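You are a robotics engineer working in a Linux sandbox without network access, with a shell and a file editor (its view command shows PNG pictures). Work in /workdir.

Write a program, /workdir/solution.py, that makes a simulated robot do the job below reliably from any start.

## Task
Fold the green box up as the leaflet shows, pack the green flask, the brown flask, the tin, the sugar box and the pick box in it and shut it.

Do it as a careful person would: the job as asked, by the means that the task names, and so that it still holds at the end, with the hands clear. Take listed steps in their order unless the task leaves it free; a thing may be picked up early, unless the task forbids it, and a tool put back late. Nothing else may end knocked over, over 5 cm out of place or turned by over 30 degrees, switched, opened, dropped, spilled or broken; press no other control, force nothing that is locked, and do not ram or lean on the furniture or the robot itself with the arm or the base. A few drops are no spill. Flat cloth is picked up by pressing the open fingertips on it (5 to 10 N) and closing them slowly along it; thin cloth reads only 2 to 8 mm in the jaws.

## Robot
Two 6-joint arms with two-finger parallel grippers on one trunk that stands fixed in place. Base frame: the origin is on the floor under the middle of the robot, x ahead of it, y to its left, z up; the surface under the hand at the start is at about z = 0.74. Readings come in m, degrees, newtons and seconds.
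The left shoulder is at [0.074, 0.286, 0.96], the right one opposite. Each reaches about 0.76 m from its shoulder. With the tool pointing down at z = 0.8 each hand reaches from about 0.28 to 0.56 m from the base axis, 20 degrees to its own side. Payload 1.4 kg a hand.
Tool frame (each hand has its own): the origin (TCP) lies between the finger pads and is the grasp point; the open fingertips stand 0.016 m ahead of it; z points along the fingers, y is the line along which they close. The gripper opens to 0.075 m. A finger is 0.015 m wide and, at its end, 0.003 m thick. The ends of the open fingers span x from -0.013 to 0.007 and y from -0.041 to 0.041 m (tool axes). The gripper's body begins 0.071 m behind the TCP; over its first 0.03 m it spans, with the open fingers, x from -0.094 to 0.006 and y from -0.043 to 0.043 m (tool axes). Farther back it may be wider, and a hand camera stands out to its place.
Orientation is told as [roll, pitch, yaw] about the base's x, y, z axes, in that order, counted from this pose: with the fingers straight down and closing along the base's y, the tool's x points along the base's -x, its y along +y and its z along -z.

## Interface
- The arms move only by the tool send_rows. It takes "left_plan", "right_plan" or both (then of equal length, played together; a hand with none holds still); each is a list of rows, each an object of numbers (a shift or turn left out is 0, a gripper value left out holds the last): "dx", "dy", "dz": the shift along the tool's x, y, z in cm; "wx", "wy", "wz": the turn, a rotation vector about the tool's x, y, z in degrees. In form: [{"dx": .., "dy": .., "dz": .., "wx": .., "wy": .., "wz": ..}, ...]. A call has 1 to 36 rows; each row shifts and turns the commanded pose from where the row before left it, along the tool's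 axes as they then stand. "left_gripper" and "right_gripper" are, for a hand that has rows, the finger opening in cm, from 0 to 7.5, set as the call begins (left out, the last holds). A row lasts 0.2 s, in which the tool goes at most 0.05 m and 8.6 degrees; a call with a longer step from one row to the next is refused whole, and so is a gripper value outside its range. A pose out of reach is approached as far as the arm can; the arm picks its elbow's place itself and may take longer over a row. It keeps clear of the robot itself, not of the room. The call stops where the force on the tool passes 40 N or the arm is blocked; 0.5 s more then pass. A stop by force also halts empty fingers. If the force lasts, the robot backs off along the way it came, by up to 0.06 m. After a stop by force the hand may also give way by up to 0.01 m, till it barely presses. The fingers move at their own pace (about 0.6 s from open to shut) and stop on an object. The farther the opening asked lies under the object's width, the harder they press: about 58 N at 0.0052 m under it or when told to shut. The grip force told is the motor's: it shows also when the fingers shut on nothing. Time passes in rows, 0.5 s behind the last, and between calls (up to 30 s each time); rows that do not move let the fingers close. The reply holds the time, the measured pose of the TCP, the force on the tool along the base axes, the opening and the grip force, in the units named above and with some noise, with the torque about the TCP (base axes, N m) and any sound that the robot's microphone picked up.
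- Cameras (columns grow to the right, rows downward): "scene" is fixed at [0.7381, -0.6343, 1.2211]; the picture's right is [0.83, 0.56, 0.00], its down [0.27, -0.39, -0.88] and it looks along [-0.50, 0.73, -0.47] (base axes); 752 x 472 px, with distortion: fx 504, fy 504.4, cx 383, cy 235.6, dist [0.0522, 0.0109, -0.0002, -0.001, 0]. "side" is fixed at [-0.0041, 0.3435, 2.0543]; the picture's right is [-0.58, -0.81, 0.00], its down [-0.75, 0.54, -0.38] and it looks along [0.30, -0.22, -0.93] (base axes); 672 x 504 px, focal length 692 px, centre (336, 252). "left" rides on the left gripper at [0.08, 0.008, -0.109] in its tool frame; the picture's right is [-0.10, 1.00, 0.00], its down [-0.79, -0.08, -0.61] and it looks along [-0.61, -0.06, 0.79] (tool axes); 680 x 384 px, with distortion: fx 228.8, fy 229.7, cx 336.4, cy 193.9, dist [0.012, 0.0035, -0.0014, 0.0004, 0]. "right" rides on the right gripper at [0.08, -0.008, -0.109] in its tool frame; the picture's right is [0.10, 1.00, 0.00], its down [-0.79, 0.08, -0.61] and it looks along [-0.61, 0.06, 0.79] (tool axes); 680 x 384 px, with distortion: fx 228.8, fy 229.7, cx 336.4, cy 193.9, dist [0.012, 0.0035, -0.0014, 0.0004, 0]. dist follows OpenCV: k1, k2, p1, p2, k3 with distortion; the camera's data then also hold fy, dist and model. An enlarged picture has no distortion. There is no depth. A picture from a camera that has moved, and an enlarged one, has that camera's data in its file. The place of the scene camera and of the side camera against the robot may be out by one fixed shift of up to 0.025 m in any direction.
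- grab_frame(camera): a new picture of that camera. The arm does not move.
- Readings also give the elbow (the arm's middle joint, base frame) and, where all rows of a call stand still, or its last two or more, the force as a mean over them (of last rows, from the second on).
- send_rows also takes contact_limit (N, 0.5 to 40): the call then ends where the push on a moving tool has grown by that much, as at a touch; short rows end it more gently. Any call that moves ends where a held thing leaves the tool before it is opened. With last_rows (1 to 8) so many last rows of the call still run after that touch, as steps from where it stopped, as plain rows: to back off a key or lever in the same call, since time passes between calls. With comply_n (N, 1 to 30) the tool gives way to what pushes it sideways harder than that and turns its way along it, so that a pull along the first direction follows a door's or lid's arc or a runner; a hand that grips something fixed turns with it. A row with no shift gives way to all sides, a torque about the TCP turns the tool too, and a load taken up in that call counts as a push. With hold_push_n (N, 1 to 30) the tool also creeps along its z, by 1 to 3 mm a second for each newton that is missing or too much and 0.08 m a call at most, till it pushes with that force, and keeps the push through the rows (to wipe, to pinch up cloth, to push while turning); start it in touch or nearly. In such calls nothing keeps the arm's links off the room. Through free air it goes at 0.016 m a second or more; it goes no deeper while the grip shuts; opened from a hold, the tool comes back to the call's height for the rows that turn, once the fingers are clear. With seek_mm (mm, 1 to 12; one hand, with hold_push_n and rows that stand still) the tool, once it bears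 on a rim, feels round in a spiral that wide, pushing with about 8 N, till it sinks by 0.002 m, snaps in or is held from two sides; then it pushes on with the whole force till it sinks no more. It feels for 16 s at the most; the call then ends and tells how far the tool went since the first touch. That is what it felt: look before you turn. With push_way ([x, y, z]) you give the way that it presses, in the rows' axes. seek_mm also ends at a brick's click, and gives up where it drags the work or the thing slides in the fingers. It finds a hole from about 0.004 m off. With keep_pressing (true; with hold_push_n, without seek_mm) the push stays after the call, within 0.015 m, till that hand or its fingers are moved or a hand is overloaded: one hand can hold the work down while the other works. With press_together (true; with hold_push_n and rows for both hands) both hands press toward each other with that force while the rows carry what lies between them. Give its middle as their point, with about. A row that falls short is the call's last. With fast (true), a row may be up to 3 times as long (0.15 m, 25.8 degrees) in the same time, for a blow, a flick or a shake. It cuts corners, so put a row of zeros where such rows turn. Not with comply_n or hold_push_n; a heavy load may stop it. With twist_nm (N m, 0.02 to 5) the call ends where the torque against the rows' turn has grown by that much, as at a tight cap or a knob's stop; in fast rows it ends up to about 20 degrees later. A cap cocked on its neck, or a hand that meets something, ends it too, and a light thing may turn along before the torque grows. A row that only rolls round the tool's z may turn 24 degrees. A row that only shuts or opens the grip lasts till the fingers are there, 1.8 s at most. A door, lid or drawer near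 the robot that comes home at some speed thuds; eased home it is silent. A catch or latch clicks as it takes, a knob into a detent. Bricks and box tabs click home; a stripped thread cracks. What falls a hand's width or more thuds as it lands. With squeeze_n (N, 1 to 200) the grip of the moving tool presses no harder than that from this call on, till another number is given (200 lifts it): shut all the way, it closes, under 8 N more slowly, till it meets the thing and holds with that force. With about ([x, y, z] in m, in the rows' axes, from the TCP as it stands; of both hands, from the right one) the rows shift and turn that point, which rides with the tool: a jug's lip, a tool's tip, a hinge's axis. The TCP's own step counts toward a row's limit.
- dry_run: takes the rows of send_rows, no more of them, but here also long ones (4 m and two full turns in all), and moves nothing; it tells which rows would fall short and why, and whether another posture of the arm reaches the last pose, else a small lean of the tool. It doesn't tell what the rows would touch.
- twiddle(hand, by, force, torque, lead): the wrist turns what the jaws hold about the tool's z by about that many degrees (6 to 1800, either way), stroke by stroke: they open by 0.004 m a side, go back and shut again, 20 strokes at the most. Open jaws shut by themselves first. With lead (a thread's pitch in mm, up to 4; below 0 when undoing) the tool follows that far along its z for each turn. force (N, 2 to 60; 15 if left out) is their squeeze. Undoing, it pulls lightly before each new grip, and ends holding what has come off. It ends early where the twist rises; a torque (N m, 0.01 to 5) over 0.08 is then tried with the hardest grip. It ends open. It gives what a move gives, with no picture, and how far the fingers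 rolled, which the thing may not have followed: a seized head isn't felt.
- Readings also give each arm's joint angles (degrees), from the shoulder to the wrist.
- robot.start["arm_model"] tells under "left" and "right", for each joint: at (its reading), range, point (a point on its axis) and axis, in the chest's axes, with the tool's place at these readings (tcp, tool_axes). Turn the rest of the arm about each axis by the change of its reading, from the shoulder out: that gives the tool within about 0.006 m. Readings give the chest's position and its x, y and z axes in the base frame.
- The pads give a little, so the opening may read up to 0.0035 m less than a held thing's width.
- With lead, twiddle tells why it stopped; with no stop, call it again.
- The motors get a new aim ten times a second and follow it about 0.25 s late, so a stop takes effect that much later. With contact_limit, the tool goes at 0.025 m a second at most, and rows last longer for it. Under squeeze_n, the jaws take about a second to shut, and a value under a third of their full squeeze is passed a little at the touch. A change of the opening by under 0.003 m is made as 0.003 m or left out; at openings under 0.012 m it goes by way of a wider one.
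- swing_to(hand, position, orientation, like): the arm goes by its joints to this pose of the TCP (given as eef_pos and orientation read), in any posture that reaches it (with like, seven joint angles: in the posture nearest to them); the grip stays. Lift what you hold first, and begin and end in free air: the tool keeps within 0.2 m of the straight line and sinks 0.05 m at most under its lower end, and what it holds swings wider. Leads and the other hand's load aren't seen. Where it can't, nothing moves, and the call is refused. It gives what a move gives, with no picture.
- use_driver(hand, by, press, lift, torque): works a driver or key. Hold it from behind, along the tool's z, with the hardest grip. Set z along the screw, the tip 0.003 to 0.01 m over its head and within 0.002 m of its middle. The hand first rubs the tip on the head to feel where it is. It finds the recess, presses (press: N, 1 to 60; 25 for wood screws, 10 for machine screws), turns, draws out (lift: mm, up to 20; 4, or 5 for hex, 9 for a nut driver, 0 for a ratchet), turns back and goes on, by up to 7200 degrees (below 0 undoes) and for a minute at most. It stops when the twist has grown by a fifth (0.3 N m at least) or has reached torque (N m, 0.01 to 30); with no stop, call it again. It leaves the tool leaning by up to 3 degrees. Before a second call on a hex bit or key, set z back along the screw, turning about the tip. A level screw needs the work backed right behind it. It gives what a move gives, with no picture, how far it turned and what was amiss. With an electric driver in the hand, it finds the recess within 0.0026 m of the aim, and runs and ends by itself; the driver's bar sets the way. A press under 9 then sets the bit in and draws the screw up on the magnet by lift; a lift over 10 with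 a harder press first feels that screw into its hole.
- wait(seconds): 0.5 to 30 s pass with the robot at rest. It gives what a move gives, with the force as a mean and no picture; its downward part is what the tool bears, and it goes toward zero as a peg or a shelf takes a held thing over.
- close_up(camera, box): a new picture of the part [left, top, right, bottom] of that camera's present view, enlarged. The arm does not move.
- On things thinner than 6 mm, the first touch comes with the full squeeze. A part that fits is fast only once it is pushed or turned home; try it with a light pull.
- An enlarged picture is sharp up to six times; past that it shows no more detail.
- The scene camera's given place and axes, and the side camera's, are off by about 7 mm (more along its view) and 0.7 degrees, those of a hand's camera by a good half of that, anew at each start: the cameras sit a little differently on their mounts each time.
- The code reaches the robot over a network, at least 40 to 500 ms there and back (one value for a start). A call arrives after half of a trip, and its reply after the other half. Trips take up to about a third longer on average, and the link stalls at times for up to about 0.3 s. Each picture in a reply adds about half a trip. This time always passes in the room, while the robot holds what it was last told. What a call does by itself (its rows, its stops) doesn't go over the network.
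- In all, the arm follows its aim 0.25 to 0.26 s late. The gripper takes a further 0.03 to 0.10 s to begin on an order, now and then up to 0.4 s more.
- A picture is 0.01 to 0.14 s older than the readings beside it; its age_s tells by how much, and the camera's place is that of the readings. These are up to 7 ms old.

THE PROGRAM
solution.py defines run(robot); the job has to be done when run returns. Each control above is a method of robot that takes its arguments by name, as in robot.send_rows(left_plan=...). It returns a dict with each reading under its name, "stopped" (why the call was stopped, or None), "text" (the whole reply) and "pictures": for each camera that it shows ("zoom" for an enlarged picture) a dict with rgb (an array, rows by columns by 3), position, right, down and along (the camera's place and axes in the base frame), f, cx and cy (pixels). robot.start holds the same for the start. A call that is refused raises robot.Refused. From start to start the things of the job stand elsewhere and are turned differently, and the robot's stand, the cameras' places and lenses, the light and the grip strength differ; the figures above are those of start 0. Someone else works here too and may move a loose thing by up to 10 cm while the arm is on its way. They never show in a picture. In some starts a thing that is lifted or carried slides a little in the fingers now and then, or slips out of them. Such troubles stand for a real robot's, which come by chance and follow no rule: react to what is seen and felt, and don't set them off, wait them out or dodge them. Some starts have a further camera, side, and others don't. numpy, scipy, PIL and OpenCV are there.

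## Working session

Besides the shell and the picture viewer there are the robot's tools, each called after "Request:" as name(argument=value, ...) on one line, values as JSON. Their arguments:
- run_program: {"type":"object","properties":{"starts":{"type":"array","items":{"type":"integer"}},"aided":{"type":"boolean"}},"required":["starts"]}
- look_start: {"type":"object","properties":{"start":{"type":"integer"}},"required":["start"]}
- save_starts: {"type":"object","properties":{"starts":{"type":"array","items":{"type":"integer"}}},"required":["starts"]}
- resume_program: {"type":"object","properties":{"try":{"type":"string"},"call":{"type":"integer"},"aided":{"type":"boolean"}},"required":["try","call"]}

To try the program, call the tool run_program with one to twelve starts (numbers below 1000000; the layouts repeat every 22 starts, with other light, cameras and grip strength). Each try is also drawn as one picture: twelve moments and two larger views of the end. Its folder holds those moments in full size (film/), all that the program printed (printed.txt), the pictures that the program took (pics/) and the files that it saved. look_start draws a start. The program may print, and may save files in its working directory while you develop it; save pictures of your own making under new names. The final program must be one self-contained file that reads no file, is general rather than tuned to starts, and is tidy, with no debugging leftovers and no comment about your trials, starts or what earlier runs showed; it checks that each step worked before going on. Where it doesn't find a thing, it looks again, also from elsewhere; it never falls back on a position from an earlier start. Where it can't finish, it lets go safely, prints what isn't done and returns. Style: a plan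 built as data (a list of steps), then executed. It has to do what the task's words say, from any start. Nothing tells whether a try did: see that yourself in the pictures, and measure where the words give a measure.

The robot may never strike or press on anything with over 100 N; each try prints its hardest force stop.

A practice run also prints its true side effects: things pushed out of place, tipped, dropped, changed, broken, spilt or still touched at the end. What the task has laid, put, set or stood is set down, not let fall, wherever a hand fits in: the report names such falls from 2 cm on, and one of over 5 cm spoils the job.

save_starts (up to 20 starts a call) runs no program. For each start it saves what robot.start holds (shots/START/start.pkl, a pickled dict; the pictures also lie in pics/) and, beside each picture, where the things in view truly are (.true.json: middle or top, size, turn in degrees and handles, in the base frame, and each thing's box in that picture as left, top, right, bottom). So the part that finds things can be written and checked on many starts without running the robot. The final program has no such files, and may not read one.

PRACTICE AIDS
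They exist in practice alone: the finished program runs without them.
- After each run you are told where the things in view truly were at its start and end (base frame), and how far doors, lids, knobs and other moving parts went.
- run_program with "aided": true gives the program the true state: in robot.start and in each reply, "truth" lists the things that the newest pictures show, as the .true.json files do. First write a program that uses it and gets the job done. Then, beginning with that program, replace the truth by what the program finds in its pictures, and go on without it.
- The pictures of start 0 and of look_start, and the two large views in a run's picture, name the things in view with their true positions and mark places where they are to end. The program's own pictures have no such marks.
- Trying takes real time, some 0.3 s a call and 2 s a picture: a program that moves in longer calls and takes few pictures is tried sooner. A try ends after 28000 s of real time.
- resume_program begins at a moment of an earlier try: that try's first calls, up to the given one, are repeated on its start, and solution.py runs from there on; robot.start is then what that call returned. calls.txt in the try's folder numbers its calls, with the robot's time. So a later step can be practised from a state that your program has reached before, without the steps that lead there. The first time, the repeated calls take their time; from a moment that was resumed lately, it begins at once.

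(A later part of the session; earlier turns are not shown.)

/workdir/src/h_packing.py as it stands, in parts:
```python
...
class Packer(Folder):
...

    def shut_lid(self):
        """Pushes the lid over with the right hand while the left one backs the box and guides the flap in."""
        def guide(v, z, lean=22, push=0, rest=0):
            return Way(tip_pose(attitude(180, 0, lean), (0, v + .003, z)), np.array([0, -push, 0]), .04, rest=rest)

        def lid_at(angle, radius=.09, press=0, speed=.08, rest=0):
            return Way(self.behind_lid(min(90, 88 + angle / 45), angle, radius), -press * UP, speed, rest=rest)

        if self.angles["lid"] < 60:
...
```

Request:
run_program(starts=[1,2,3,6,8,9], aided=true)

```text
start 1: the program ran to its end; ended at 1886 s after 782 calls; force stops 0; side effects: none; picture: runs/080_start1/film.png
truly, at the start (base frame, m): green box middle [0.437, 0.349, 0.741], turned 171.0 degrees; green flask middle [0.524, -0.191, 0.758], turned 76.0 degrees; green box inside top [0.437, 0.347, 0.743], turned 171.0 degrees; brown flask middle [0.598, -0.209, 0.758], turned 76.0 degrees; tin middle [0.381, -0.201, 0.757], turned 76.0 degrees; sugar box middle [0.403, -0.113, 0.758], turned 76.0 degrees; pick box middle [0.457, -0.173, 0.757], turned 76.0 degrees; green box right lid wing middle [0.282, 0.157, 0.741], turned to 0.0 degrees (shut 90.0, open 0.0); green box lid middle [0.403, 0.141, 0.741], turned to 0.0 degrees (shut 90.0, open 0.0); green box lid flap middle [0.388, 0.043, 0.741], turned to 0.0 degrees (shut 90.0, open 0.0); green box right back ear middle [0.289, 0.264, 0.741], turned to 0.0 degrees (shut 90.0, open 0.0); green box back wall middle [0.42, 0.242, 0.741], turned to -0.0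 degrees (shut 90.0, open 0.0); green box left lid wing middle [0.524, 0.118, 0.741], turned to 0.0 degrees (shut 90.0, open 0.0); green box right side middle [0.306, 0.371, 0.741], turned to 0.0 degrees (shut 90.0, open 0.0); green box left back ear middle [0.551, 0.222, 0.741], turned to 0.0 degrees (shut 90.0, open 0.0); green box left side middle [0.569, 0.328, 0.741], turned to 0.0 degrees (shut 90.0, open 0.0)
truly, at the end (base frame, m): green box middle [0.435, 0.36, 0.741], turned 165.0 degrees; green flask middle [0.499, 0.343, 0.753], turned -105.0 degrees; green box inside top [0.435, 0.359, 0.743], turned 165.0 degrees; brown flask middle [0.452, 0.361, 0.753], turned -104.0 degrees; tin middle [0.397, 0.337, 0.752], turned -27.0 degrees; sugar box middle [0.41, 0.401, 0.753], turned -102.0 degrees; pick box middle [0.36, 0.384, 0.752], turned -105.0 degrees; green box right front ear middle [0.381, 0.456, 0.768], turned to 89.6 degrees (shut 90.0, open 0.0); green box right side middle [0.332, 0.388, 0.768], turned to 89.6 degrees (shut 90.0, open 0.0); green box right lid wing middle [0.304, 0.27, 0.856], turned to 88.2 degrees (shut 90.0, open 0.0); green box wall top middle [0.456, 0.436, 0.794], turned to 93.0 degrees (shut 90.0, open 0.0); green box inner wall middle [0.455, 0.432, 0.768], turned to 86.2 degrees (shut 90.0, open 0.0); green box front wall middle [0.457, 0.439, 0.768], turned to 89.5 degrees (shut 90.0, open 0.0); green box right back ear middle [0.341, 0.308, 0.768], turned to 95.2 degrees (shut 90.0, open 0.0); green box lid flap middle [0.395, 0.21, 0.945], turned to 19.6 degrees (shut 90.0, open 0.0); green box lid middle [0.398, 0.224, 0.848], turned to 40.0 degrees (shut 90.0, open 0.0)
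truly, parts that move: green box right lid wing turns from 90 (shut) to 0 (open) degrees: 0 at the start, 0 to 148.3 on the way, 88.2 at the end; green box lid turns from 90 (shut) to 0 (open) degrees: 0 at the start, -0.8 to 88.4 on the way, 40 at the end; green box lid flap turns from 90 (shut) to 0 (open) degrees: 0 at the start, -1.8 to 127.2 on the way, 19.6 at the end; green box right back ear turns from 90 (shut) to 0 (open) degrees: 0 at the start, -14.1 to 161.2 on the way, 95.2 at the end; green box back wall turns from 90 (shut) to 0 (open) degrees: -0 at the start, -1 to 91.2 on the way, 37 at the end; green box left lid wing turns from 90 (shut) to 0 (open) degrees: 0 at the start, 0 to 142.9 on the way, 80.3 at the end; green box right side turns from 90 (shut) to 0 (open) degrees: 0 at the start, 0 to 142.7 on the way, 89.6 at the end; green box left back ear turns from 90 (shut) to 0 (open) degrees: 0 at the start, -19.6 to 163.1 on the way, 96.5 at the end
Trying to pack the sugar box: stopped in row 9 (left hand): the held thing left the tool; the commanded pose is now the measured one
Trying to pack the pick box: the pick box is not to be seen
Trying to shut the lid: the fold does not stay
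Trying to shut the lid: the box is not to be seen
Trying to shut the lid: the box is not to be seen
GAVE UP at 23
far=84 near=85 top=6 FFE=86 NFE=86 NBE=85 FBE=84 top=56 top=70 front=90 NBE=96 FBE=97 FW=85 NW=88 flap=75 back=26 back=43 lid=8 back=37 lid=40 calls 782 sim 1886 real 2274

start 2: the program ran to its end; ended at 1704 s after 723 calls; force stops 0; side effects: none; picture: runs/080_start2/film.png
truly, at the start (base frame, m): green box middle [0.402, 0.261, 0.741], turned -168.0 degrees; green flask middle [0.377, -0.189, 0.758], turned -90.0 degrees; green box inside top [0.403, 0.259, 0.743], turned -168.0 degrees; brown flask middle [0.301, -0.189, 0.758], turned -90.0 degrees; tin middle [0.513, -0.145, 0.757], turned -90.0 degrees; sugar box middle [0.513, -0.235, 0.758], turned -90.0 degrees; pick box middle [0.446, -0.19, 0.757], turned -90.0 degrees; green box right back ear middle [0.295, 0.127, 0.741], turned to 0.0 degrees (shut 90.0, open 0.0); green box right lid wing middle [0.328, 0.025, 0.741], turned to 0.0 degrees (shut 90.0, open 0.0); green box back wall middle [0.425, 0.155, 0.741], turned to -0.0 degrees (shut 90.0, open 0.0); green box right side middle [0.272, 0.232, 0.741], turned to 0.0 degrees (shut 90.0, open 0.0); green box lid middle [0.447, 0.054, 0.741], turned to 0.0 degrees (shut 90.0, open 0.0); green box lid flap middle [0.468, -0.042, 0.741], turned to 0.0 degrees (shut 90.0, open 0.0); green box right front ear middle [0.249, 0.337, 0.741], turned to -0.0 degrees (shut 90.0, open 0.0); green box left back ear middle [0.555, 0.184, 0.741], turned to 0.0 degrees (shut 90.0, open 0.0); green box left lid wing middle [0.568, 0.077, 0.741], turned to 0.0 degrees (shut 90.0, open 0.0)
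truly, at the end (base frame, m): green box middle [0.396, 0.253, 0.741], turned -102.0 degrees; green flask middle [0.412, 0.318, 0.753], turned 165.0 degrees; green box inside top [0.397, 0.252, 0.743], turned -102.0 degrees; brown flask middle [0.395, 0.268, 0.753], turned -13.0 degrees; tin middle [0.417, 0.216, 0.752], turned -4.0 degrees; sugar box middle [0.513, -0.235, 0.758], turned -90.0 degrees; pick box middle [0.446, -0.19, 0.757], turned -90.0 degrees; green box left front ear middle [0.335, 0.344, 0.768], turned to 89.6 degrees (shut 90.0, open 0.0); green box left side middle [0.418, 0.357, 0.768], turned to 89.6 degrees (shut 90.0, open 0.0); green box wall top middle [0.319, 0.269, 0.794], turned to 93.5 degrees (shut 90.0, open 0.0); kit goods board middle [0.408, -0.19, 0.744], turned -90.0 degrees; green box front wall middle [0.316, 0.269, 0.768], turned to 89.5 degrees (shut 90.0, open 0.0); green box inner wall middle [0.323, 0.268, 0.768], turned to 85.8 degrees (shut 90.0, open 0.0); green box left back ear middle [0.486, 0.313, 0.768], turned to 94.4 degrees (shut 90.0, open 0.0); green box left lid wing middle [0.571, 0.32, 0.851], turned to 87.7 degrees (shut 90.0, open 0.0); green box right front ear middle [0.303, 0.193, 0.768], turned to 89.6 degrees (shut 90.0, open 0.0)
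truly, parts that move: green box right back ear turns from 90 (shut) to 0 (open) degrees: 0 at the start, -21.3 to 166 on the way, 96.9 at the end; green box right lid wing turns from 90 (shut) to 0 (open) degrees: 0 at the start, 0 to 147.9 on the way, 88 at the end; green box back wall turns from 90 (shut) to 0 (open) degrees: -0 at the start, -0.2 to 66.2 on the way, 41.8 at the end; green box right side turns from 90 (shut) to 0 (open) degrees: 0 at the start, 0 to 144.9 on the way, 89.6 at the end; green box lid turns from 90 (shut) to 0 (open) degrees: 0 at the start, -0.7 to 20.6 on the way, 7.6 at the end; green box lid flap turns from 90 (shut) to 0 (open) degrees: 0 at the start, -0.1 to 118.8 on the way, 69.8 at the end; green box right front ear turns from 90 (shut) to 0 (open) degrees: -0 at the start, -21.1 to 144.8 on the way, 89.6 at the end; green box left back ear turns from 90 (shut) to 0 (open) degrees: 0 at the start, -24.4 to 161.8 on the way, 94.4 at the end
Trying to pack the green flask: stopped in row 10 (right hand): the held thing left the tool; the commanded pose is now the measured one
Trying to pack the brown flask: the brown flask is not between the fingers
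Trying to pack the brown flask: stopped in row 8 (left hand): the held thing left the tool; the commanded pose is now the measured one
Trying to pack the tin: the tin does not lie well in the box
Trying to pack the tin: the tin does not lie well in the box
Trying to pack the tin: the tin does not lie well in the box
Trying to pack the tin: the tin does not lie well in the box
Trying to pack the tin: the tin does not lie well in the box
Trying to pack the tin: the tin does not lie well in the box
Trying to pack the tin: the tin does not lie well in the box
Trying to pack the tin: the tin does not lie well in the box
GAVE UP at 20
far=86 near=86 top=5 FFE=84 NFE=85 NBE=86 FBE=86 top=54 top=70 front=90 NBE=98 FBE=96 FW=88 NW=88 flap=70 back=27 back=43 lid=8 calls 723 sim 1704 real 2030

start 3: the program ran to its end; ended at 1739 s after 671 calls; force stops 0; side effects: none; picture: runs/080_start3/film.png
truly, at the start (base frame, m): green box middle [0.463, 0.248, 0.741], turned -177.0 degrees; green flask middle [0.427, -0.189, 0.758], turned -90.0 degrees; green box inside top [0.463, 0.247, 0.743], turned -177.0 degrees; brown flask middle [0.351, -0.189, 0.758], turned -90.0 degrees; tin middle [0.563, -0.145, 0.757], turned -90.0 degrees; sugar box middle [0.563, -0.235, 0.758], turned -90.0 degrees; pick box middle [0.496, -0.19, 0.757], turned -90.0 degrees; green box right back ear middle [0.336, 0.134, 0.741], turned to 0.0 degrees (shut 90.0, open 0.0); green box right lid wing middle [0.352, 0.028, 0.741], turned to 0.0 degrees (shut 90.0, open 0.0); green box right side middle [0.33, 0.242, 0.741], turned to 0.0 degrees (shut 90.0, open 0.0); green box back wall middle [0.469, 0.14, 0.741], turned to -0.0 degrees (shut 90.0, open 0.0);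 green box lid middle [0.474, 0.037, 0.741], turned to 0.0 degrees (shut 90.0, open 0.0); green box right front ear middle [0.325, 0.349, 0.741], turned to -0.0 degrees (shut 90.0, open 0.0); green box lid flap middle [0.479, -0.061, 0.741], turned to 0.0 degrees (shut 90.0, open 0.0); green box front wall middle [0.458, 0.356, 0.741], turned to -0.0 degrees (shut 90.0, open 0.0); green box left back ear middle [0.601, 0.148, 0.741], turned to 0.0 degrees (shut 90.0, open 0.0)
truly, at the end (base frame, m): green box middle [0.407, 0.315, 0.741], turned 143.0 degrees; green flask middle [0.464, 0.273, 0.753], turned 53.0 degrees; green box inside top [0.406, 0.314, 0.743], turned 143.0 degrees; brown flask middle [0.424, 0.299, 0.753], turned 49.0 degrees; tin middle [0.405, 0.362, 0.752], turned 143.0 degrees; sugar box middle [0.365, 0.307, 0.753], turned -134.0 degrees; pick box middle [0.347, 0.36, 0.752], turned 53.0 degrees; green box right lid wing middle [0.281, 0.318, 0.855], turned to 88.0 degrees (shut 90.0, open 0.0); green box right side middle [0.322, 0.38, 0.768], turned to 89.5 degrees (shut 90.0, open 0.0); green box right front ear middle [0.393, 0.425, 0.768], turned to 89.6 degrees (shut 90.0, open 0.0); green box lid flap middle [0.361, 0.254, 0.953], turned to -20.1 degrees (shut 90.0, open 0.0); green box wall top middle [0.455, 0.378, 0.794], turned to 92.0 degrees (shut 90.0, open 0.0); green box right back ear middle [0.298, 0.299, 0.768], turned to 89.0 degrees (shut 90.0, open 0.0); green box lid middle [0.35, 0.24, 0.857], turned to 54.1 degrees (shut 90.0, open 0.0); green box inner wall middle [0.453, 0.375, 0.768], turned to 87.2 degrees (shut 90.0, open 0.0); green box front wall middle [0.457, 0.38, 0.768], turned to 89.5 degrees (shut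 90.0, open 0.0)
truly, parts that move: green box right back ear turns from 90 (shut) to 0 (open) degrees: 0 at the start, -16.2 to 167.9 on the way, 89 at the end; green box right lid wing turns from 90 (shut) to 0 (open) degrees: 0 at the start, 0 to 149.1 on the way, 88 at the end; green box right side turns from 90 (shut) to 0 (open) degrees: 0 at the start, 0 to 143.4 on the way, 89.5 at the end; green box back wall turns from 90 (shut) to 0 (open) degrees: -0 at the start, -0.3 to 90.8 on the way, 51 at the end; green box lid turns from 90 (shut) to 0 (open) degrees: 0 at the start, -1 to 90.4 on the way, 54.1 at the end; green box right front ear turns from 90 (shut) to 0 (open) degrees: -0 at the start, -16 to 145.4 on the way, 89.6 at the end; green box lid flap turns from 90 (shut) to 0 (open) degrees: 0 at the start, -77 to 113.6 on the way, -20.1 at the end; green box front wall turns from 90 (shut) to 0 (open) degrees: -0 at the start, -0.1 to 90.6 on the way, 89.5 at the end
Trying to shut the lid: the fold does not stay
Trying to shut the lid: the fold does not stay
Trying to shut the lid: the box is not to be seen
GAVE UP at 23
far=87 near=85 top=0 FFE=86 NFE=85 NBE=86 FBE=84 top=51 top=67 front=90 NBE=99 FBE=96 FW=86 NW=89 flap=67 back=26 back=42 lid=7 back=51 lid=54 calls 671 sim 1739 real 2109

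start 6: the program ran to its end; ended at 1712 s after 606 calls; force stops 1, the hardest at 56 N; side effects: none; picture: runs/080_start6/film.png
truly, at the start (base frame, m): green box middle [0.463, 0.338, 0.741], turned 177.0 degrees; green flask middle [0.427, -0.089, 0.758], turned -90.0 degrees; green box inside top [0.463, 0.337, 0.743], turned 177.0 degrees; brown flask middle [0.351, -0.089, 0.758], turned -90.0 degrees; tin middle [0.563, -0.045, 0.757], turned -90.0 degrees; sugar box middle [0.563, -0.135, 0.758], turned -90.0 degrees; pick box middle [0.496, -0.09, 0.757], turned -90.0 degrees; green box right back ear middle [0.325, 0.237, 0.741], turned to 0.0 degrees (shut 90.0, open 0.0); green box back wall middle [0.458, 0.23, 0.741], turned to -0.0 degrees (shut 90.0, open 0.0); green box right side middle [0.33, 0.345, 0.741], turned to 0.0 degrees (shut 90.0, open 0.0); green box right lid wing middle [0.331, 0.13, 0.741], turned to 0.0 degrees (shut 90.0, open 0.0); green box lid middle [0.453, 0.127, 0.741], turned to 0.0 degrees (shut 90.0, open 0.0); green box right front ear middle [0.335, 0.452, 0.741], turned to -0.0 degrees (shut 90.0, open 0.0); green box front wall middle [0.468, 0.446, 0.741], turned to -0.0 degrees (shut 90.0, open 0.0); green box left back ear middle [0.591, 0.225, 0.741], turned to 0.0 degrees (shut 90.0, open 0.0); green box lid flap middle [0.449, 0.029, 0.741], turned to 0.0 degrees (shut 90.0, open 0.0)
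truly, at the end (base frame, m): green box middle [0.433, 0.278, 0.741], turned 180.0 degrees; green flask middle [0.505, 0.273, 0.753], turned 88.0 degrees; brown flask middle [0.457, 0.273, 0.753], turned 85.0 degrees; tin middle [0.403, 0.31, 0.752], turned 148.0 degrees; sugar box middle [0.406, 0.246, 0.753], turned -92.0 degrees; pick box middle [0.36, 0.279, 0.752], turned 90.0 degrees; green box right front ear middle [0.357, 0.357, 0.768], turned to 89.6 degrees (shut 90.0, open 0.0); green box wall top middle [0.434, 0.356, 0.794], turned to 91.5 degrees (shut 90.0, open 0.0); green box front wall middle [0.434, 0.36, 0.768], turned to 89.5 degrees (shut 90.0, open 0.0); green box inner wall middle [0.434, 0.353, 0.768], turned to 87.7 degrees (shut 90.0, open 0.0); green box lid flap middle [0.434, 0.348, 0.769], turned to 87.0 degrees (shut 90.0, open 0.0); green box right side middle [0.327, 0.279, 0.768], turned to 89.8 degrees (shut 90.0, open 0.0); green box right lid wing middle [0.331, 0.275, 0.772], turned to 89.3 degrees (shut 90.0, open 0.0); green box lid middle [0.433, 0.271, 0.793], turned to 92.9 degrees (shut 90.0, open 0.0); green box left front ear middle [0.511, 0.356, 0.768], turned to 89.6 degrees (shut 90.0, open 0.0); kit goods board middle [0.458, -0.09, 0.744], turned -90.0 degrees
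truly, parts that move: green box right back ear turns from 90 (shut) to 0 (open) degrees: 0 at the start, -16.8 to 171.9 on the way, 95 at the end; green box back wall turns from 90 (shut) to 0 (open) degrees: -0 at the start, -0.7 to 90.7 on the way, 88.3 at the end; green box right side turns from 90 (shut) to 0 (open) degrees: 0 at the start, 0 to 143.3 on the way, 89.8 at the end; green box right lid wing turns from 90 (shut) to 0 (open) degrees: 0 at the start, 0 to 150.1 on the way, 89.3 at the end; green box lid turns from 90 (shut) to 0 (open) degrees: 0 at the start, -0.9 to 93 on the way, 92.9 at the end; green box right front ear turns from 90 (shut) to 0 (open) degrees: -0 at the start, -16.6 to 146.1 on the way, 89.6 at the end; green box front wall turns from 90 (shut) to 0 (open) degrees: -0 at the start, -0.1 to 91 on the way, 89.5 at the end; green box left back ear turns from 90 (shut) to 0 (open) degrees: 0 at the start, -25.9 to 162.1 on the way, 95.1 at the end
Trying to fold the near wing in: stopped in row 2 (left hand): the force on the tool passed its limit at 56 N (the readings are from after the stop); the commanded pose is now the measured one
far=86 near=84 top=3 FFE=83 NFE=85 NBE=87 FBE=85 top=54 top=68 front=90 NBE=102 FBE=96 FW=94 NW=90 flap=72 back=27 back=43 lid=7 back=88 lid=93 calls 606 sim 1711 real 2007

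start 8: the program ran to its end; ended at 1499 s after 624 calls; force stops 0; side effects: none; picture: runs/080_start8/film.png
truly, at the start (base frame, m): green box middle [0.434, 0.259, 0.741], turned -168.0 degrees; green flask middle [0.47, -0.28, 0.758], turned 101.0 degrees; green box inside top [0.435, 0.258, 0.743], turned -168.0 degrees; brown flask middle [0.545, -0.265, 0.758], turned 101.0 degrees; tin middle [0.346, -0.35, 0.757], turned 101.0 degrees; sugar box middle [0.328, -0.262, 0.758], turned 101.0 degrees; pick box middle [0.403, -0.293, 0.757], turned 101.0 degrees; green box right back ear middle [0.326, 0.127, 0.741], turned to 0.0 degrees (shut 90.0, open 0.0); green box right lid wing middle [0.358, 0.024, 0.741], turned to 0.0 degrees (shut 90.0, open 0.0); green box right side middle [0.304, 0.232, 0.741], turned to 0.0 degrees (shut 90.0, open 0.0); green box back wall middle [0.456, 0.153, 0.741], turned to -0.0 degrees (shut 90.0, open 0.0); green box lid middle [0.477, 0.052, 0.741], turned to 0.0 degrees (shut 90.0, open 0.0); green box lid flap middle [0.497, -0.044, 0.741], turned to 0.0 degrees (shut 90.0, open 0.0); green box right front ear middle [0.282, 0.338, 0.741], turned to -0.0 degrees (shut 90.0, open 0.0); green box left lid wing middle [0.598, 0.074, 0.741], turned to 0.0 degrees (shut 90.0, open 0.0); green box left back ear middle [0.587, 0.181, 0.741], turned to 0.0 degrees (shut 90.0, open 0.0)
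truly, at the end (base frame, m): green box middle [0.422, 0.283, 0.741], turned -180.0 degrees; green flask middle [0.488, 0.281, 0.753], turned 89.0 degrees; green box inside top [0.422, 0.282, 0.743], turned -180.0 degrees; brown flask middle [0.439, 0.279, 0.753], turned 90.0 degrees; tin middle [0.39, 0.314, 0.752], turned 11.0 degrees; sugar box middle [0.393, 0.25, 0.753], turned 86.0 degrees; pick box middle [0.347, 0.286, 0.752], turned 90.0 degrees; green box right front ear middle [0.345, 0.362, 0.768], turned to 89.6 degrees (shut 90.0, open 0.0); green box wall top middle [0.422, 0.362, 0.794], turned to 93.9 degrees (shut 90.0, open 0.0); kit goods board middle [0.44, -0.285, 0.744], turned 101.0 degrees; green box front wall middle [0.422, 0.365, 0.768], turned to 89.5 degrees (shut 90.0, open 0.0); green box lid flap middle [0.422, 0.354, 0.772], turned to 87.9 degrees (shut 90.0, open 0.0); green box inner wall middle [0.422, 0.358, 0.768], turned to 85.3 degrees (shut 90.0, open 0.0); green box right lid wing middle [0.321, 0.28, 0.774], turned to 91.9 degrees (shut 90.0, open 0.0); green box right side middle [0.315, 0.283, 0.768], turned to 90.0 degrees (shut 90.0, open 0.0); green box lid middle [0.422, 0.277, 0.794], turned to 91.9 degrees (shut 90.0, open 0.0)
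truly, parts that move: green box right back ear turns from 90 (shut) to 0 (open) degrees: 0 at the start, -27.8 to 163.9 on the way, 94.1 at the end; green box right lid wing turns from 90 (shut) to 0 (open) degrees: 0 at the start, 0 to 154.5 on the way, 91.9 at the end; green box right side turns from 90 (shut) to 0 (open) degrees: 0 at the start, 0 to 146.9 on the way, 90 at the end; green box back wall turns from 90 (shut) to 0 (open) degrees: -0 at the start, -0.3 to 90.6 on the way, 88.1 at the end; green box lid turns from 90 (shut) to 0 (open) degrees: 0 at the start, -0.7 to 91.9 on the way, 91.9 at the end; green box lid flap turns from 90 (shut) to 0 (open) degrees: 0 at the start, 0 to 131.1 on the way, 87.9 at the end; green box right front ear turns from 90 (shut) to 0 (open) degrees: -0 at the start, -27.7 to 148.6 on the way, 89.6 at the end; green box left lid wing turns from 90 (shut) to 0 (open) degrees: 0 at the start, 0 to 148.5 on the way, 88.6 at the end
Trying to pack the green flask: stopped in row 12 (left hand): the held thing left the tool; the commanded pose is now the measured one
far=87 near=87 top=1 FFE=84 NFE=86 NBE=86 FBE=84 top=58 top=68 front=90 NBE=97 FBE=96 FW=89 NW=92 flap=78 back=27 back=43 lid=8 back=88 lid=92 calls 624 sim 1499 real 1846

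start 9: the program ran to its end; ended at 840 s after 351 calls; force stops 0; side effects: none; picture: runs/080_start9/film.png
truly, at the start (base frame, m): green box middle [0.418, 0.164, 0.741], turned 170.0 degrees; green flask middle [0.414, -0.409, 0.758], turned 8.0 degrees; green box inside top [0.417, 0.162, 0.743], turned 170.0 degrees; brown flask middle [0.426, -0.484, 0.758], turned 8.0 degrees; tin middle [0.351, -0.281, 0.757], turned 8.0 degrees; sugar box middle [0.44, -0.267, 0.758], turned 8.0 degrees; pick box middle [0.405, -0.34, 0.757], turned 8.0 degrees; green box right lid wing middle [0.261, -0.027, 0.741], turned to 0.0 degrees (shut 90.0, open 0.0); green box right back ear middle [0.269, 0.08, 0.741], turned to 0.0 degrees (shut 90.0, open 0.0); green box lid middle [0.382, -0.044, 0.741], turned to 0.0 degrees (shut 90.0, open 0.0); kit goods board middle [0.411, -0.378, 0.744], turned 8.0 degrees; green box lid flap middle [0.366, -0.141, 0.741], turned to 0.0 degrees (shut 90.0, open 0.0); green box back wall middle [0.4, 0.057, 0.741], turned to -0.0 degrees (shut 90.0, open 0.0); green box right side middle [0.286, 0.186, 0.741], turned to 0.0 degrees (shut 90.0, open 0.0); green box left lid wing middle [0.502, -0.068, 0.741], turned to 0.0 degrees (shut 90.0, open 0.0); green box left back ear middle [0.531, 0.036, 0.741], turned to 0.0 degrees (shut 90.0, open 0.0)
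truly, at the end (base frame, m): green box middle [0.413, 0.339, 0.742], turned 174.0 degrees; green flask middle [0.414, -0.409, 0.758], turned 8.0 degrees; green box inside top [0.413, 0.337, 0.743], turned 174.0 degrees; brown flask middle [0.426, -0.484, 0.758], turned 8.0 degrees; tin middle [0.351, -0.281, 0.757], turned 8.0 degrees; sugar box middle [0.44, -0.267, 0.758], turned 8.0 degrees; pick box middle [0.405, -0.34, 0.757], turned 8.0 degrees; green box right front ear middle [0.298, 0.453, 0.766], turned to -40.0 degrees (shut 90.0, open 0.0); green box inner wall middle [0.424, 0.428, 0.798], turned to 77.9 degrees (shut 90.0, open 0.0); green box wall top middle [0.426, 0.453, 0.787], turned to 31.4 degrees (shut 90.0, open 0.0); green box right side middle [0.305, 0.351, 0.768], turned to 84.9 degrees (shut 90.0, open 0.0); green box front wall middle [0.424, 0.436, 0.763], turned to 52.1 degrees (shut 90.0, open 0.0); kit goods board middle [0.411, -0.378, 0.744], turned 8.0 degrees; green box left front ear middle [0.501, 0.409, 0.77], turned to 86.7 degrees (shut 90.0, open 0.0); green box right back ear middle [0.275, 0.253, 0.766], turned to -40.0 degrees (shut 90.0, open 0.0); green box left side middle [0.521, 0.327, 0.768], turned to 86.0 degrees (shut 90.0, open 0.0)
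truly, parts that move: green box right lid wing turns from 90 (shut) to 0 (open) degrees: 0 at the start, 0 to 0.1 on the way, 0.1 at the end; green box right back ear turns from 90 (shut) to 0 (open) degrees: 0 at the start, -76.6 to 0.1 on the way, -40 at the end; green box lid turns from 90 (shut) to 0 (open) degrees: 0 at the start, 0 to 3.6 on the way, 0.1 at the end; green box lid flap turns from 90 (shut) to 0 (open) degrees: 0 at the start, 0 to 0.1 on the way, 0.1 at the end; green box back wall turns from 90 (shut) to 0 (open) degrees: -0 at the start, -0.4 to 0.5 on the way, -0.1 at the end; green box right side turns from 90 (shut) to 0 (open) degrees: 0 at the start, 0 to 160.3 on the way, 84.9 at the end; green box left lid wing turns from 90 (shut) to 0 (open) degrees: 0 at the start, 0 to 0.1 on the way, 0.1 at the end; green box left back ear turns from 90 (shut) to 0 (open) degrees: 0 at the start, -22.3 to 145.8 on the way, 83.8 at the end
Trying to fold the near side up: stopped in row 8 (left hand): the arm was blocked (hand on something outside); the commanded pose is now the measured one
Trying to roll the front wall in and lock it: the front wall has sprung open
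Trying to roll the front wall in and lock it: the front wall has sprung open
Trying to roll the front wall in and lock it: the front wall has sprung open
GAVE UP at 10
far=85 near=95 top=8 FFE=85 NFE=-40 NBE=-40 FBE=84 top=11 top=11 front=76 calls 351 sim 840 real 1061
```

```bash
cd /workdir
for s in 1 3 6; do echo == $s; sed -n '/STEP 23/,$p' runs/080_start$s/trace.txt | sed -n '/SPOT/,/back_off/p' | head -22 | cut -c1-150 | sed 's/shut_lid //'; done
```

```text
== 1
715 spot SPOT left g67(2 4 z0 y1) b88(3 3 z0 y0) t97(4 0 z-0 y-0) s97(-2 -4 z0 y-0) p98(0 -5 z0 y-1)
716 approach L 1 103 63 e 1 0 -2 F -0 -0 0 w0/45 box 1 -5 -1   
717 approach LOOK n126 s0.82 c0.97 k1 B 419 277 1 box -1 -0 -0  
718 approach L 5 105 63 e 5 2 -2 F -1 -0 0 w0/45 box -1 -0 -0   
719 settle L 2 103 65 e 2 0 -0 F -0 0 0 w0/46 box -1 -0 -0   
720 L 3 89 26 e 3 2 1 F -0 -1 -1 w0/46 box -1 -0 -0   
721 R -30 -232 123 e -0 -2 -1 F 0 1 -1 w0/43 box -1 -0 -0   
722 R -22 -6 129 e 8 6 20 F -0 1 -2 w0/43 box -2 2 -0 lid=46 back=91  
723 L -0 108 66 e -0 -0 0 F -0 -0 -1 w0/45 box -2 2 -0 lid=74  
724 LOOK n114 s0.83 c0.88 k2 lid:79~2.5/74 B 425 278 1 box -8 1 -0  
725 L 5 73 62 e 5 -0 3 F -1 -4 0 w0/46 box -8 -10 -2 lid=76 flap=78  
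726 R -29 2 68 e 1 -4 -5 F -0 0 -5 w0/43 box -8 -13 -3 lid=83 flap=56  
727 L 2 113 121 e 2 0 1 F -0 -0 -1 w0/45 box -8 -13 -3 flap=49  
728 R -26 4 55 e 4 -5 -2 F 0 1 -14 w0/42 box -8 -13 -3 lid=88 flap=-1  
729 R -26 4 55 e 4 -4 -2 F -0 1 -14 w0/42 box -8 -13 -3   
730 R -26 9 126 e 4 1 9 F -0 -0 -1 w0/42 box -8 -13 -3 lid=65 flap=19 FW=88  
731 park R -102 -578 209 e -1 -2 1 F 0 0 -0 w0/43 box -7 -13 -3 lid=54  
732 R -104 -578 208 e -2 -2 -1 F 0 0 1 w0/43 box -7 -13 -3   
733 survey L -72 -30 211 e -2 0 1 F -0 0 0 w0/45 box -7 -13 -3 NBE=89 back=52 FW=85  
734 survey LOOK n241 s0.79 c0.81 k2 back:67~1.4/52 lid:110~1.4/54 B 417 264 -3 box 1 -0 0  
735 back_off L -63 -19 211 e -2 1 1 F -0 0 0 w20/0 box 1 -0 0   
== 3
586 spot SPOT left g71(-5 -3 z0 y-2) b85(-5 -2 z0 y-1) t98(3 2 z-0 y0) s78(1 -2 z0 y-2) p99(2 -3 z0 y-1)
587 approach L -3 103 63 e -3 -0 -2 F 0 -0 0 w0/41 box 1 -2 -1   
588 approach LOOK n138 s0.85 c0.97 k1 B 429 275 1 box -1 3 -0  
589 approach L -1 102 63 e -1 -1 -2 F 0 1 1 w0/41 box -1 3 -0   
590 settle L 0 104 63 e 0 1 -2 F -0 -0 -0 w0/41 box -1 3 -0   
591 L 1 87 27 e 1 -0 2 F 0 0 1 w0/40 box -1 3 -0   
592 R -30 -236 117 e -0 -0 -3 F -0 -1 2 w0/37 box -1 3 -0   
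593 R -23 -5 127 e 7 7 17 F -0 -0 -2 w0/37 box -1 3 -0 back=91 lid=43  
594 L 0 107 66 e 0 -1 0 F -0 0 0 w0/40 box -1 3 -0 lid=69  
595 LOOK n106 s0.82 c0.93 k2 lid:73~2.0/69 B 430 275 0 box -1 3 -0  
596 L 1 77 59 e 1 4 0 F 0 -5 1 w0/42 box -1 2 -1 flap=90  
597 R -28 0 80 e 2 -6 6 F 1 3 -7 w0/38 box -1 2 -1   
598 L -0 113 120 e -0 0 -0 F -0 -0 0 w0/41 box -0 2 -1 lid=84 flap=53  
599 R -30 0 51 e 0 -8 -7 F 0 2 -15 w0/37 box -0 4 -1 lid=87 flap=25  
600 R -30 0 50 e 0 -8 -8 F -0 1 -15 w0/37 box -0 4 -1 flap=16  
601 R -28 6 114 e 2 -3 -3 F -0 0 0 w0/37 box 2 7 -2 NBE=91 back=83 lid=62 flap=36  
602 park R -103 -574 211 e 2 0 3 F -0 0 -2 w0/37 box 2 7 -2 lid=59 FW=88  
603 R -103 -574 211 e 1 -0 3 F 0 0 -2 w0/37 box 2 7 -2   
604 survey L -73 -32 212 e -3 -2 2 F -0 0 0 w0/41 box 2 6 -2 NBE=89 back=49 lid=51 flap=39 FW=86  
605 survey LOOK n251 s0.89 c0.85 k2 back:53~1.5/49 lid:47~1.6/51 B 433 281 -1 box -1 0 -0  
606 back_off L -74 -40 211 e -2 -2 1 F -0 0 0 w20/0 box -1 0 -0   
616 spot SPOT left g70(-4 -1 z0 y-2) b75(-5 -1 z0 y-1) t99(3 2 z-0 y0) s77(1 -1 z0 y-3) p98(3 -2 z0 y-1)
== 6
581 spot SPOT left g71(-5 -2 z0 y0) b84(-5 -2 z0 y-1) t98(4 1 z-0 y0) s86(0 -2 z0 y-3) p98(2 -3 z0 y-1)
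582 approach L 2 103 65 e 2 -0 0 F 0 0 -0 w0/46 box 1 -4 -1   
583 approach LOOK n129 s0.85 c0.96 k1 B 431 274 1 box -2 2 0  
584 approach L 6 105 65 e 6 2 0 F -0 -0 -1 w0/46 box -2 2 0   
585 settle L 6 105 67 e 6 2 2 F -0 -0 -1 w0/46 box -2 2 0   
586 settle L -2 101 63 e -2 -2 -2 F 0 1 1 w0/46 box -2 2 0   
587 L 2 88 26 e 2 1 1 F 0 -0 -1 w0/46 box -2 2 0   
588 R -32 -231 123 e -2 1 0 F -0 -1 1 w0/41 box -2 2 0   
589 R -24 -3 131 e 6 9 22 F -1 -1 -1 w0/40 box -3 4 -1 back=91 lid=45  
590 L 4 108 67 e 4 0 1 F -0 -0 -1 w0/46 box -3 4 -1 lid=70  
591 LOOK n111 s0.90 c0.89 k2 lid:76~2.5/70 B 438 275 1 box -9 3 -1  
592 L 3 63 59 e 3 -10 0 F -0 -2 -0 w0/46 box -8 3 -1 flap=113  
593 R -31 3 72 e -1 -3 -2 F -0 -1 -5 w0/41 box -6 2 -2 lid=80  
594 L 6 113 121 e 6 0 1 F -0 0 -0 w0/46 box -6 2 -2 lid=93 flap=87  
595 R -35 1 49 e -5 -8 -8 F 0 1 -14 w0/41 box -6 2 -2   
596 R -34 1 49 e -4 -8 -8 F 0 0 -14 w0/41 box -6 2 -2   
597 R -27 10 124 e 3 1 7 F -1 -1 0 w0/41 box -6 2 -2 back=88  
598 park R -115 -573 211 e -1 0 2 F -0 -0 -1 w0/40 box -6 2 -2 far=90  
599 R -116 -573 211 e -2 -0 2 F 0 -0 -1 w0/41 box -6 2 -2   
600 survey L -67 -31 211 e 3 -1 1 F -0 0 -2 w0/46 box -6 2 -2   
601 survey LOOK n201 s0.89 c0.92 k2 back:84~1.4/88 lid:100~1.4/93 B 443 280 -1 box -12 -4 0  
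601 mark CK 24
```

```bash
cd /workdir && sed -n '/STEP 19/,/STEP 20/p' runs/080_start2/trace.txt | grep -E "SPOT|GRASP|take_up" | head -9 | cut -c1-170; sed -n '/STEP 20/,$p' runs/080_start2/trace.txt | grep -E "SPOT|GRASP" | head -8 | cut -c1-170; echo; sed -n '/STEP 22/,/STEP 23/p' runs/080_start1/trace.txt | grep -E "SPOT|GRASP" | head -14 | cut -c1-170; echo;  sed -n '/STEP 2 /,/STEP 3/p' runs/080_start9/trace.txt | grep -E "sweep|LOOK" | cut -c1-150 | tail -16
```

```text
428 spot SPOT right b65(3 1 z0 y1) p42(71 13 z0 y84)
428 take_up GRASP right brown flask [-450.   -1.    7.] yaw -168 open 64 gap 18 [ 0.14  0.03 -0.99]
429 take_up R -439 2 40 e -1 1 2 F 0 -0 -2 w64/0 box -1 -2 0   
430 take_up R -438 1 14 e 0 -1 0 F 0 -0 -1 w64/0 box -1 -2 0   
431 take_up R -438 1 13 e 1 -1 -1 F -0 0 1 w0/43 box -1 -2 0   
442 spot SPOT right b54(-31 5 z0 y177)
444 spot SPOT right b94(1 -0 z0 y-0) t73(-4 -1 z-0 y-0) s41(-10 7 z0 y-17) p47(-12 1 z0 y1)
444 take_up GRASP right brown flask [-444.  -98.    7.] yaw -166 open 56 gap 2 [-0.14 -0.03 -0.99]
445 take_up R -431 -95 38 e 1 0 -0 F -0 -0 -0 w56/0 box -1 -2 0   
490 spot SPOT right t89(-7 -4 z-0 y-0) s68(1 9 z-0 y0)
490 take_up GRASP right tin [-362. -205.    7.] yaw -78 open 73 gap 24 [ 0.03 -0.14 -0.99]
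502 spot SPOT left t93(-6 -4 z-0 y-0)
502 take_up GRASP left tin [-217.   -8.   -1.] yaw -78 open 73 gap 42 [ 0.03 -0.14 -0.99]
517 spot SPOT left g75(-5 3 z0 y-0) b77(2 -3 z0 y1) s51(114 -453 z5 y-89)
520 spot SPOT left b70(3 -2 z0 y3) s72(-462 -61 z5 y-5)
530 spot SPOT left g56(-28 -2 z0 y179) b36(-3 -2 z0 y1) t97(-6 1 z-0 y-0)
534 spot SPOT left g50(-29 -3 z0 y179) b58(-5 -3 z0 y-1) t97(-6 1 z-0 y-0)

636 spot SPOT right s50(368 142 z-5 y86) p40(11 0 z0 y1)
638 spot SPOT right s64(378 129 z-5 y84)
642 spot SPOT right p43(-0 5 z0 y-1)
644 spot SPOT right s64(371 143 z-5 y86)
647 spot SPOT right
649 spot SPOT right
651 spot SPOT right
653 spot SPOT right b39(300 -191 z3 y-98)
656 spot SPOT left g50(-4 -3 z0 y-0) b51(-3 -2 z0 y2) t93(-5 -3 z-0 y-0) s51(9 5 z0 y1)
658 spot SPOT left g64(-1 -4 z0 y-1) b83(-1 -2 z0 y-1) s95(3 3 z0 y-2)
659 spot SPOT scene p85(-33 -15 z0 y0)
661 spot SPOT right p74(-4 1 z0 y1)
663 spot SPOT right s57(367 151 z-5 y87)
664 spot SPOT scene

105 sweep L -95 -17 20 e -21 3 -6 F 4 -1 -6 w75/1 box 7 6 -2 near=101  
106 sweep L -66 -6 12 e 8 14 -13 F 2 -1 1 w75/1 box 45 1 -9 near=85  
107 sweep L -66 -7 13 e 8 13 -13 F 2 -1 1 w75/1 box 45 1 -9 lid=2  
108 sweep L -81 -13 81 e 4 7 0 F -0 -2 -1 w75/0 box 45 1 -9 lid=0 near=55  
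110 survey LOOK n103 s0.72 c0.98 k10 near:53~2.2/55 B 447 337 -10 box -1 2 0  
113 approach LOOK n63 s0.93 c0.98 k1 B 446 338 -10 box 0 1 -0  
117 sweep L -100 -17 40 e 1 3 -1 F 3 -1 -4 w75/1 box 0 1 -0 near=99  
118 sweep L -78 -16 30 e -1 4 1 F 2 -1 -6 w75/0 box 0 1 -0 near=136  
119 sweep L -75 -16 27 e -7 4 10 F 3 -2 -16 w75/1 box 0 1 -0 NBE=-10 near=141 NFE=-10  
120 sweep L -74 -16 24 e -5 4 8 F 3 -2 -15 w75/1 box 0 1 -0 NBE=-20 near=145 NFE=-20  
121 sweep L -73 -16 23 e -4 4 6 F 3 -1 -14 w75/0 box 0 1 -0 NBE=-28 near=148 NFE=-28  
122 sweep L -72 -16 22 e -3 4 5 F 3 -1 -13 w75/1 box 0 1 -0 NBE=-37 near=150 NFE=-36  
123 sweep L -71 -16 19 e -2 4 3 F 2 -1 -12 w75/1 box 0 1 -0 NBE=-53 near=154 NFE=-52  
124 sweep L -69 -16 16 e -0 4 -1 F 2 -1 -10 w75/0 box 0 1 -0 NBE=-74 near=160 NFE=-73  
125 sweep L -70 -16 16 e -1 4 -1 F - w75/0 box 0 1 -0 NBE=-77 NFE=-76  stopped in row 8 (left hand): the arm was blocked (hand on something outside); 
133 survey LOOK n96 s0.64 c0.95 k10 near:95~1.5/95 B 450 337 -11 box -0 -1 -1  
```

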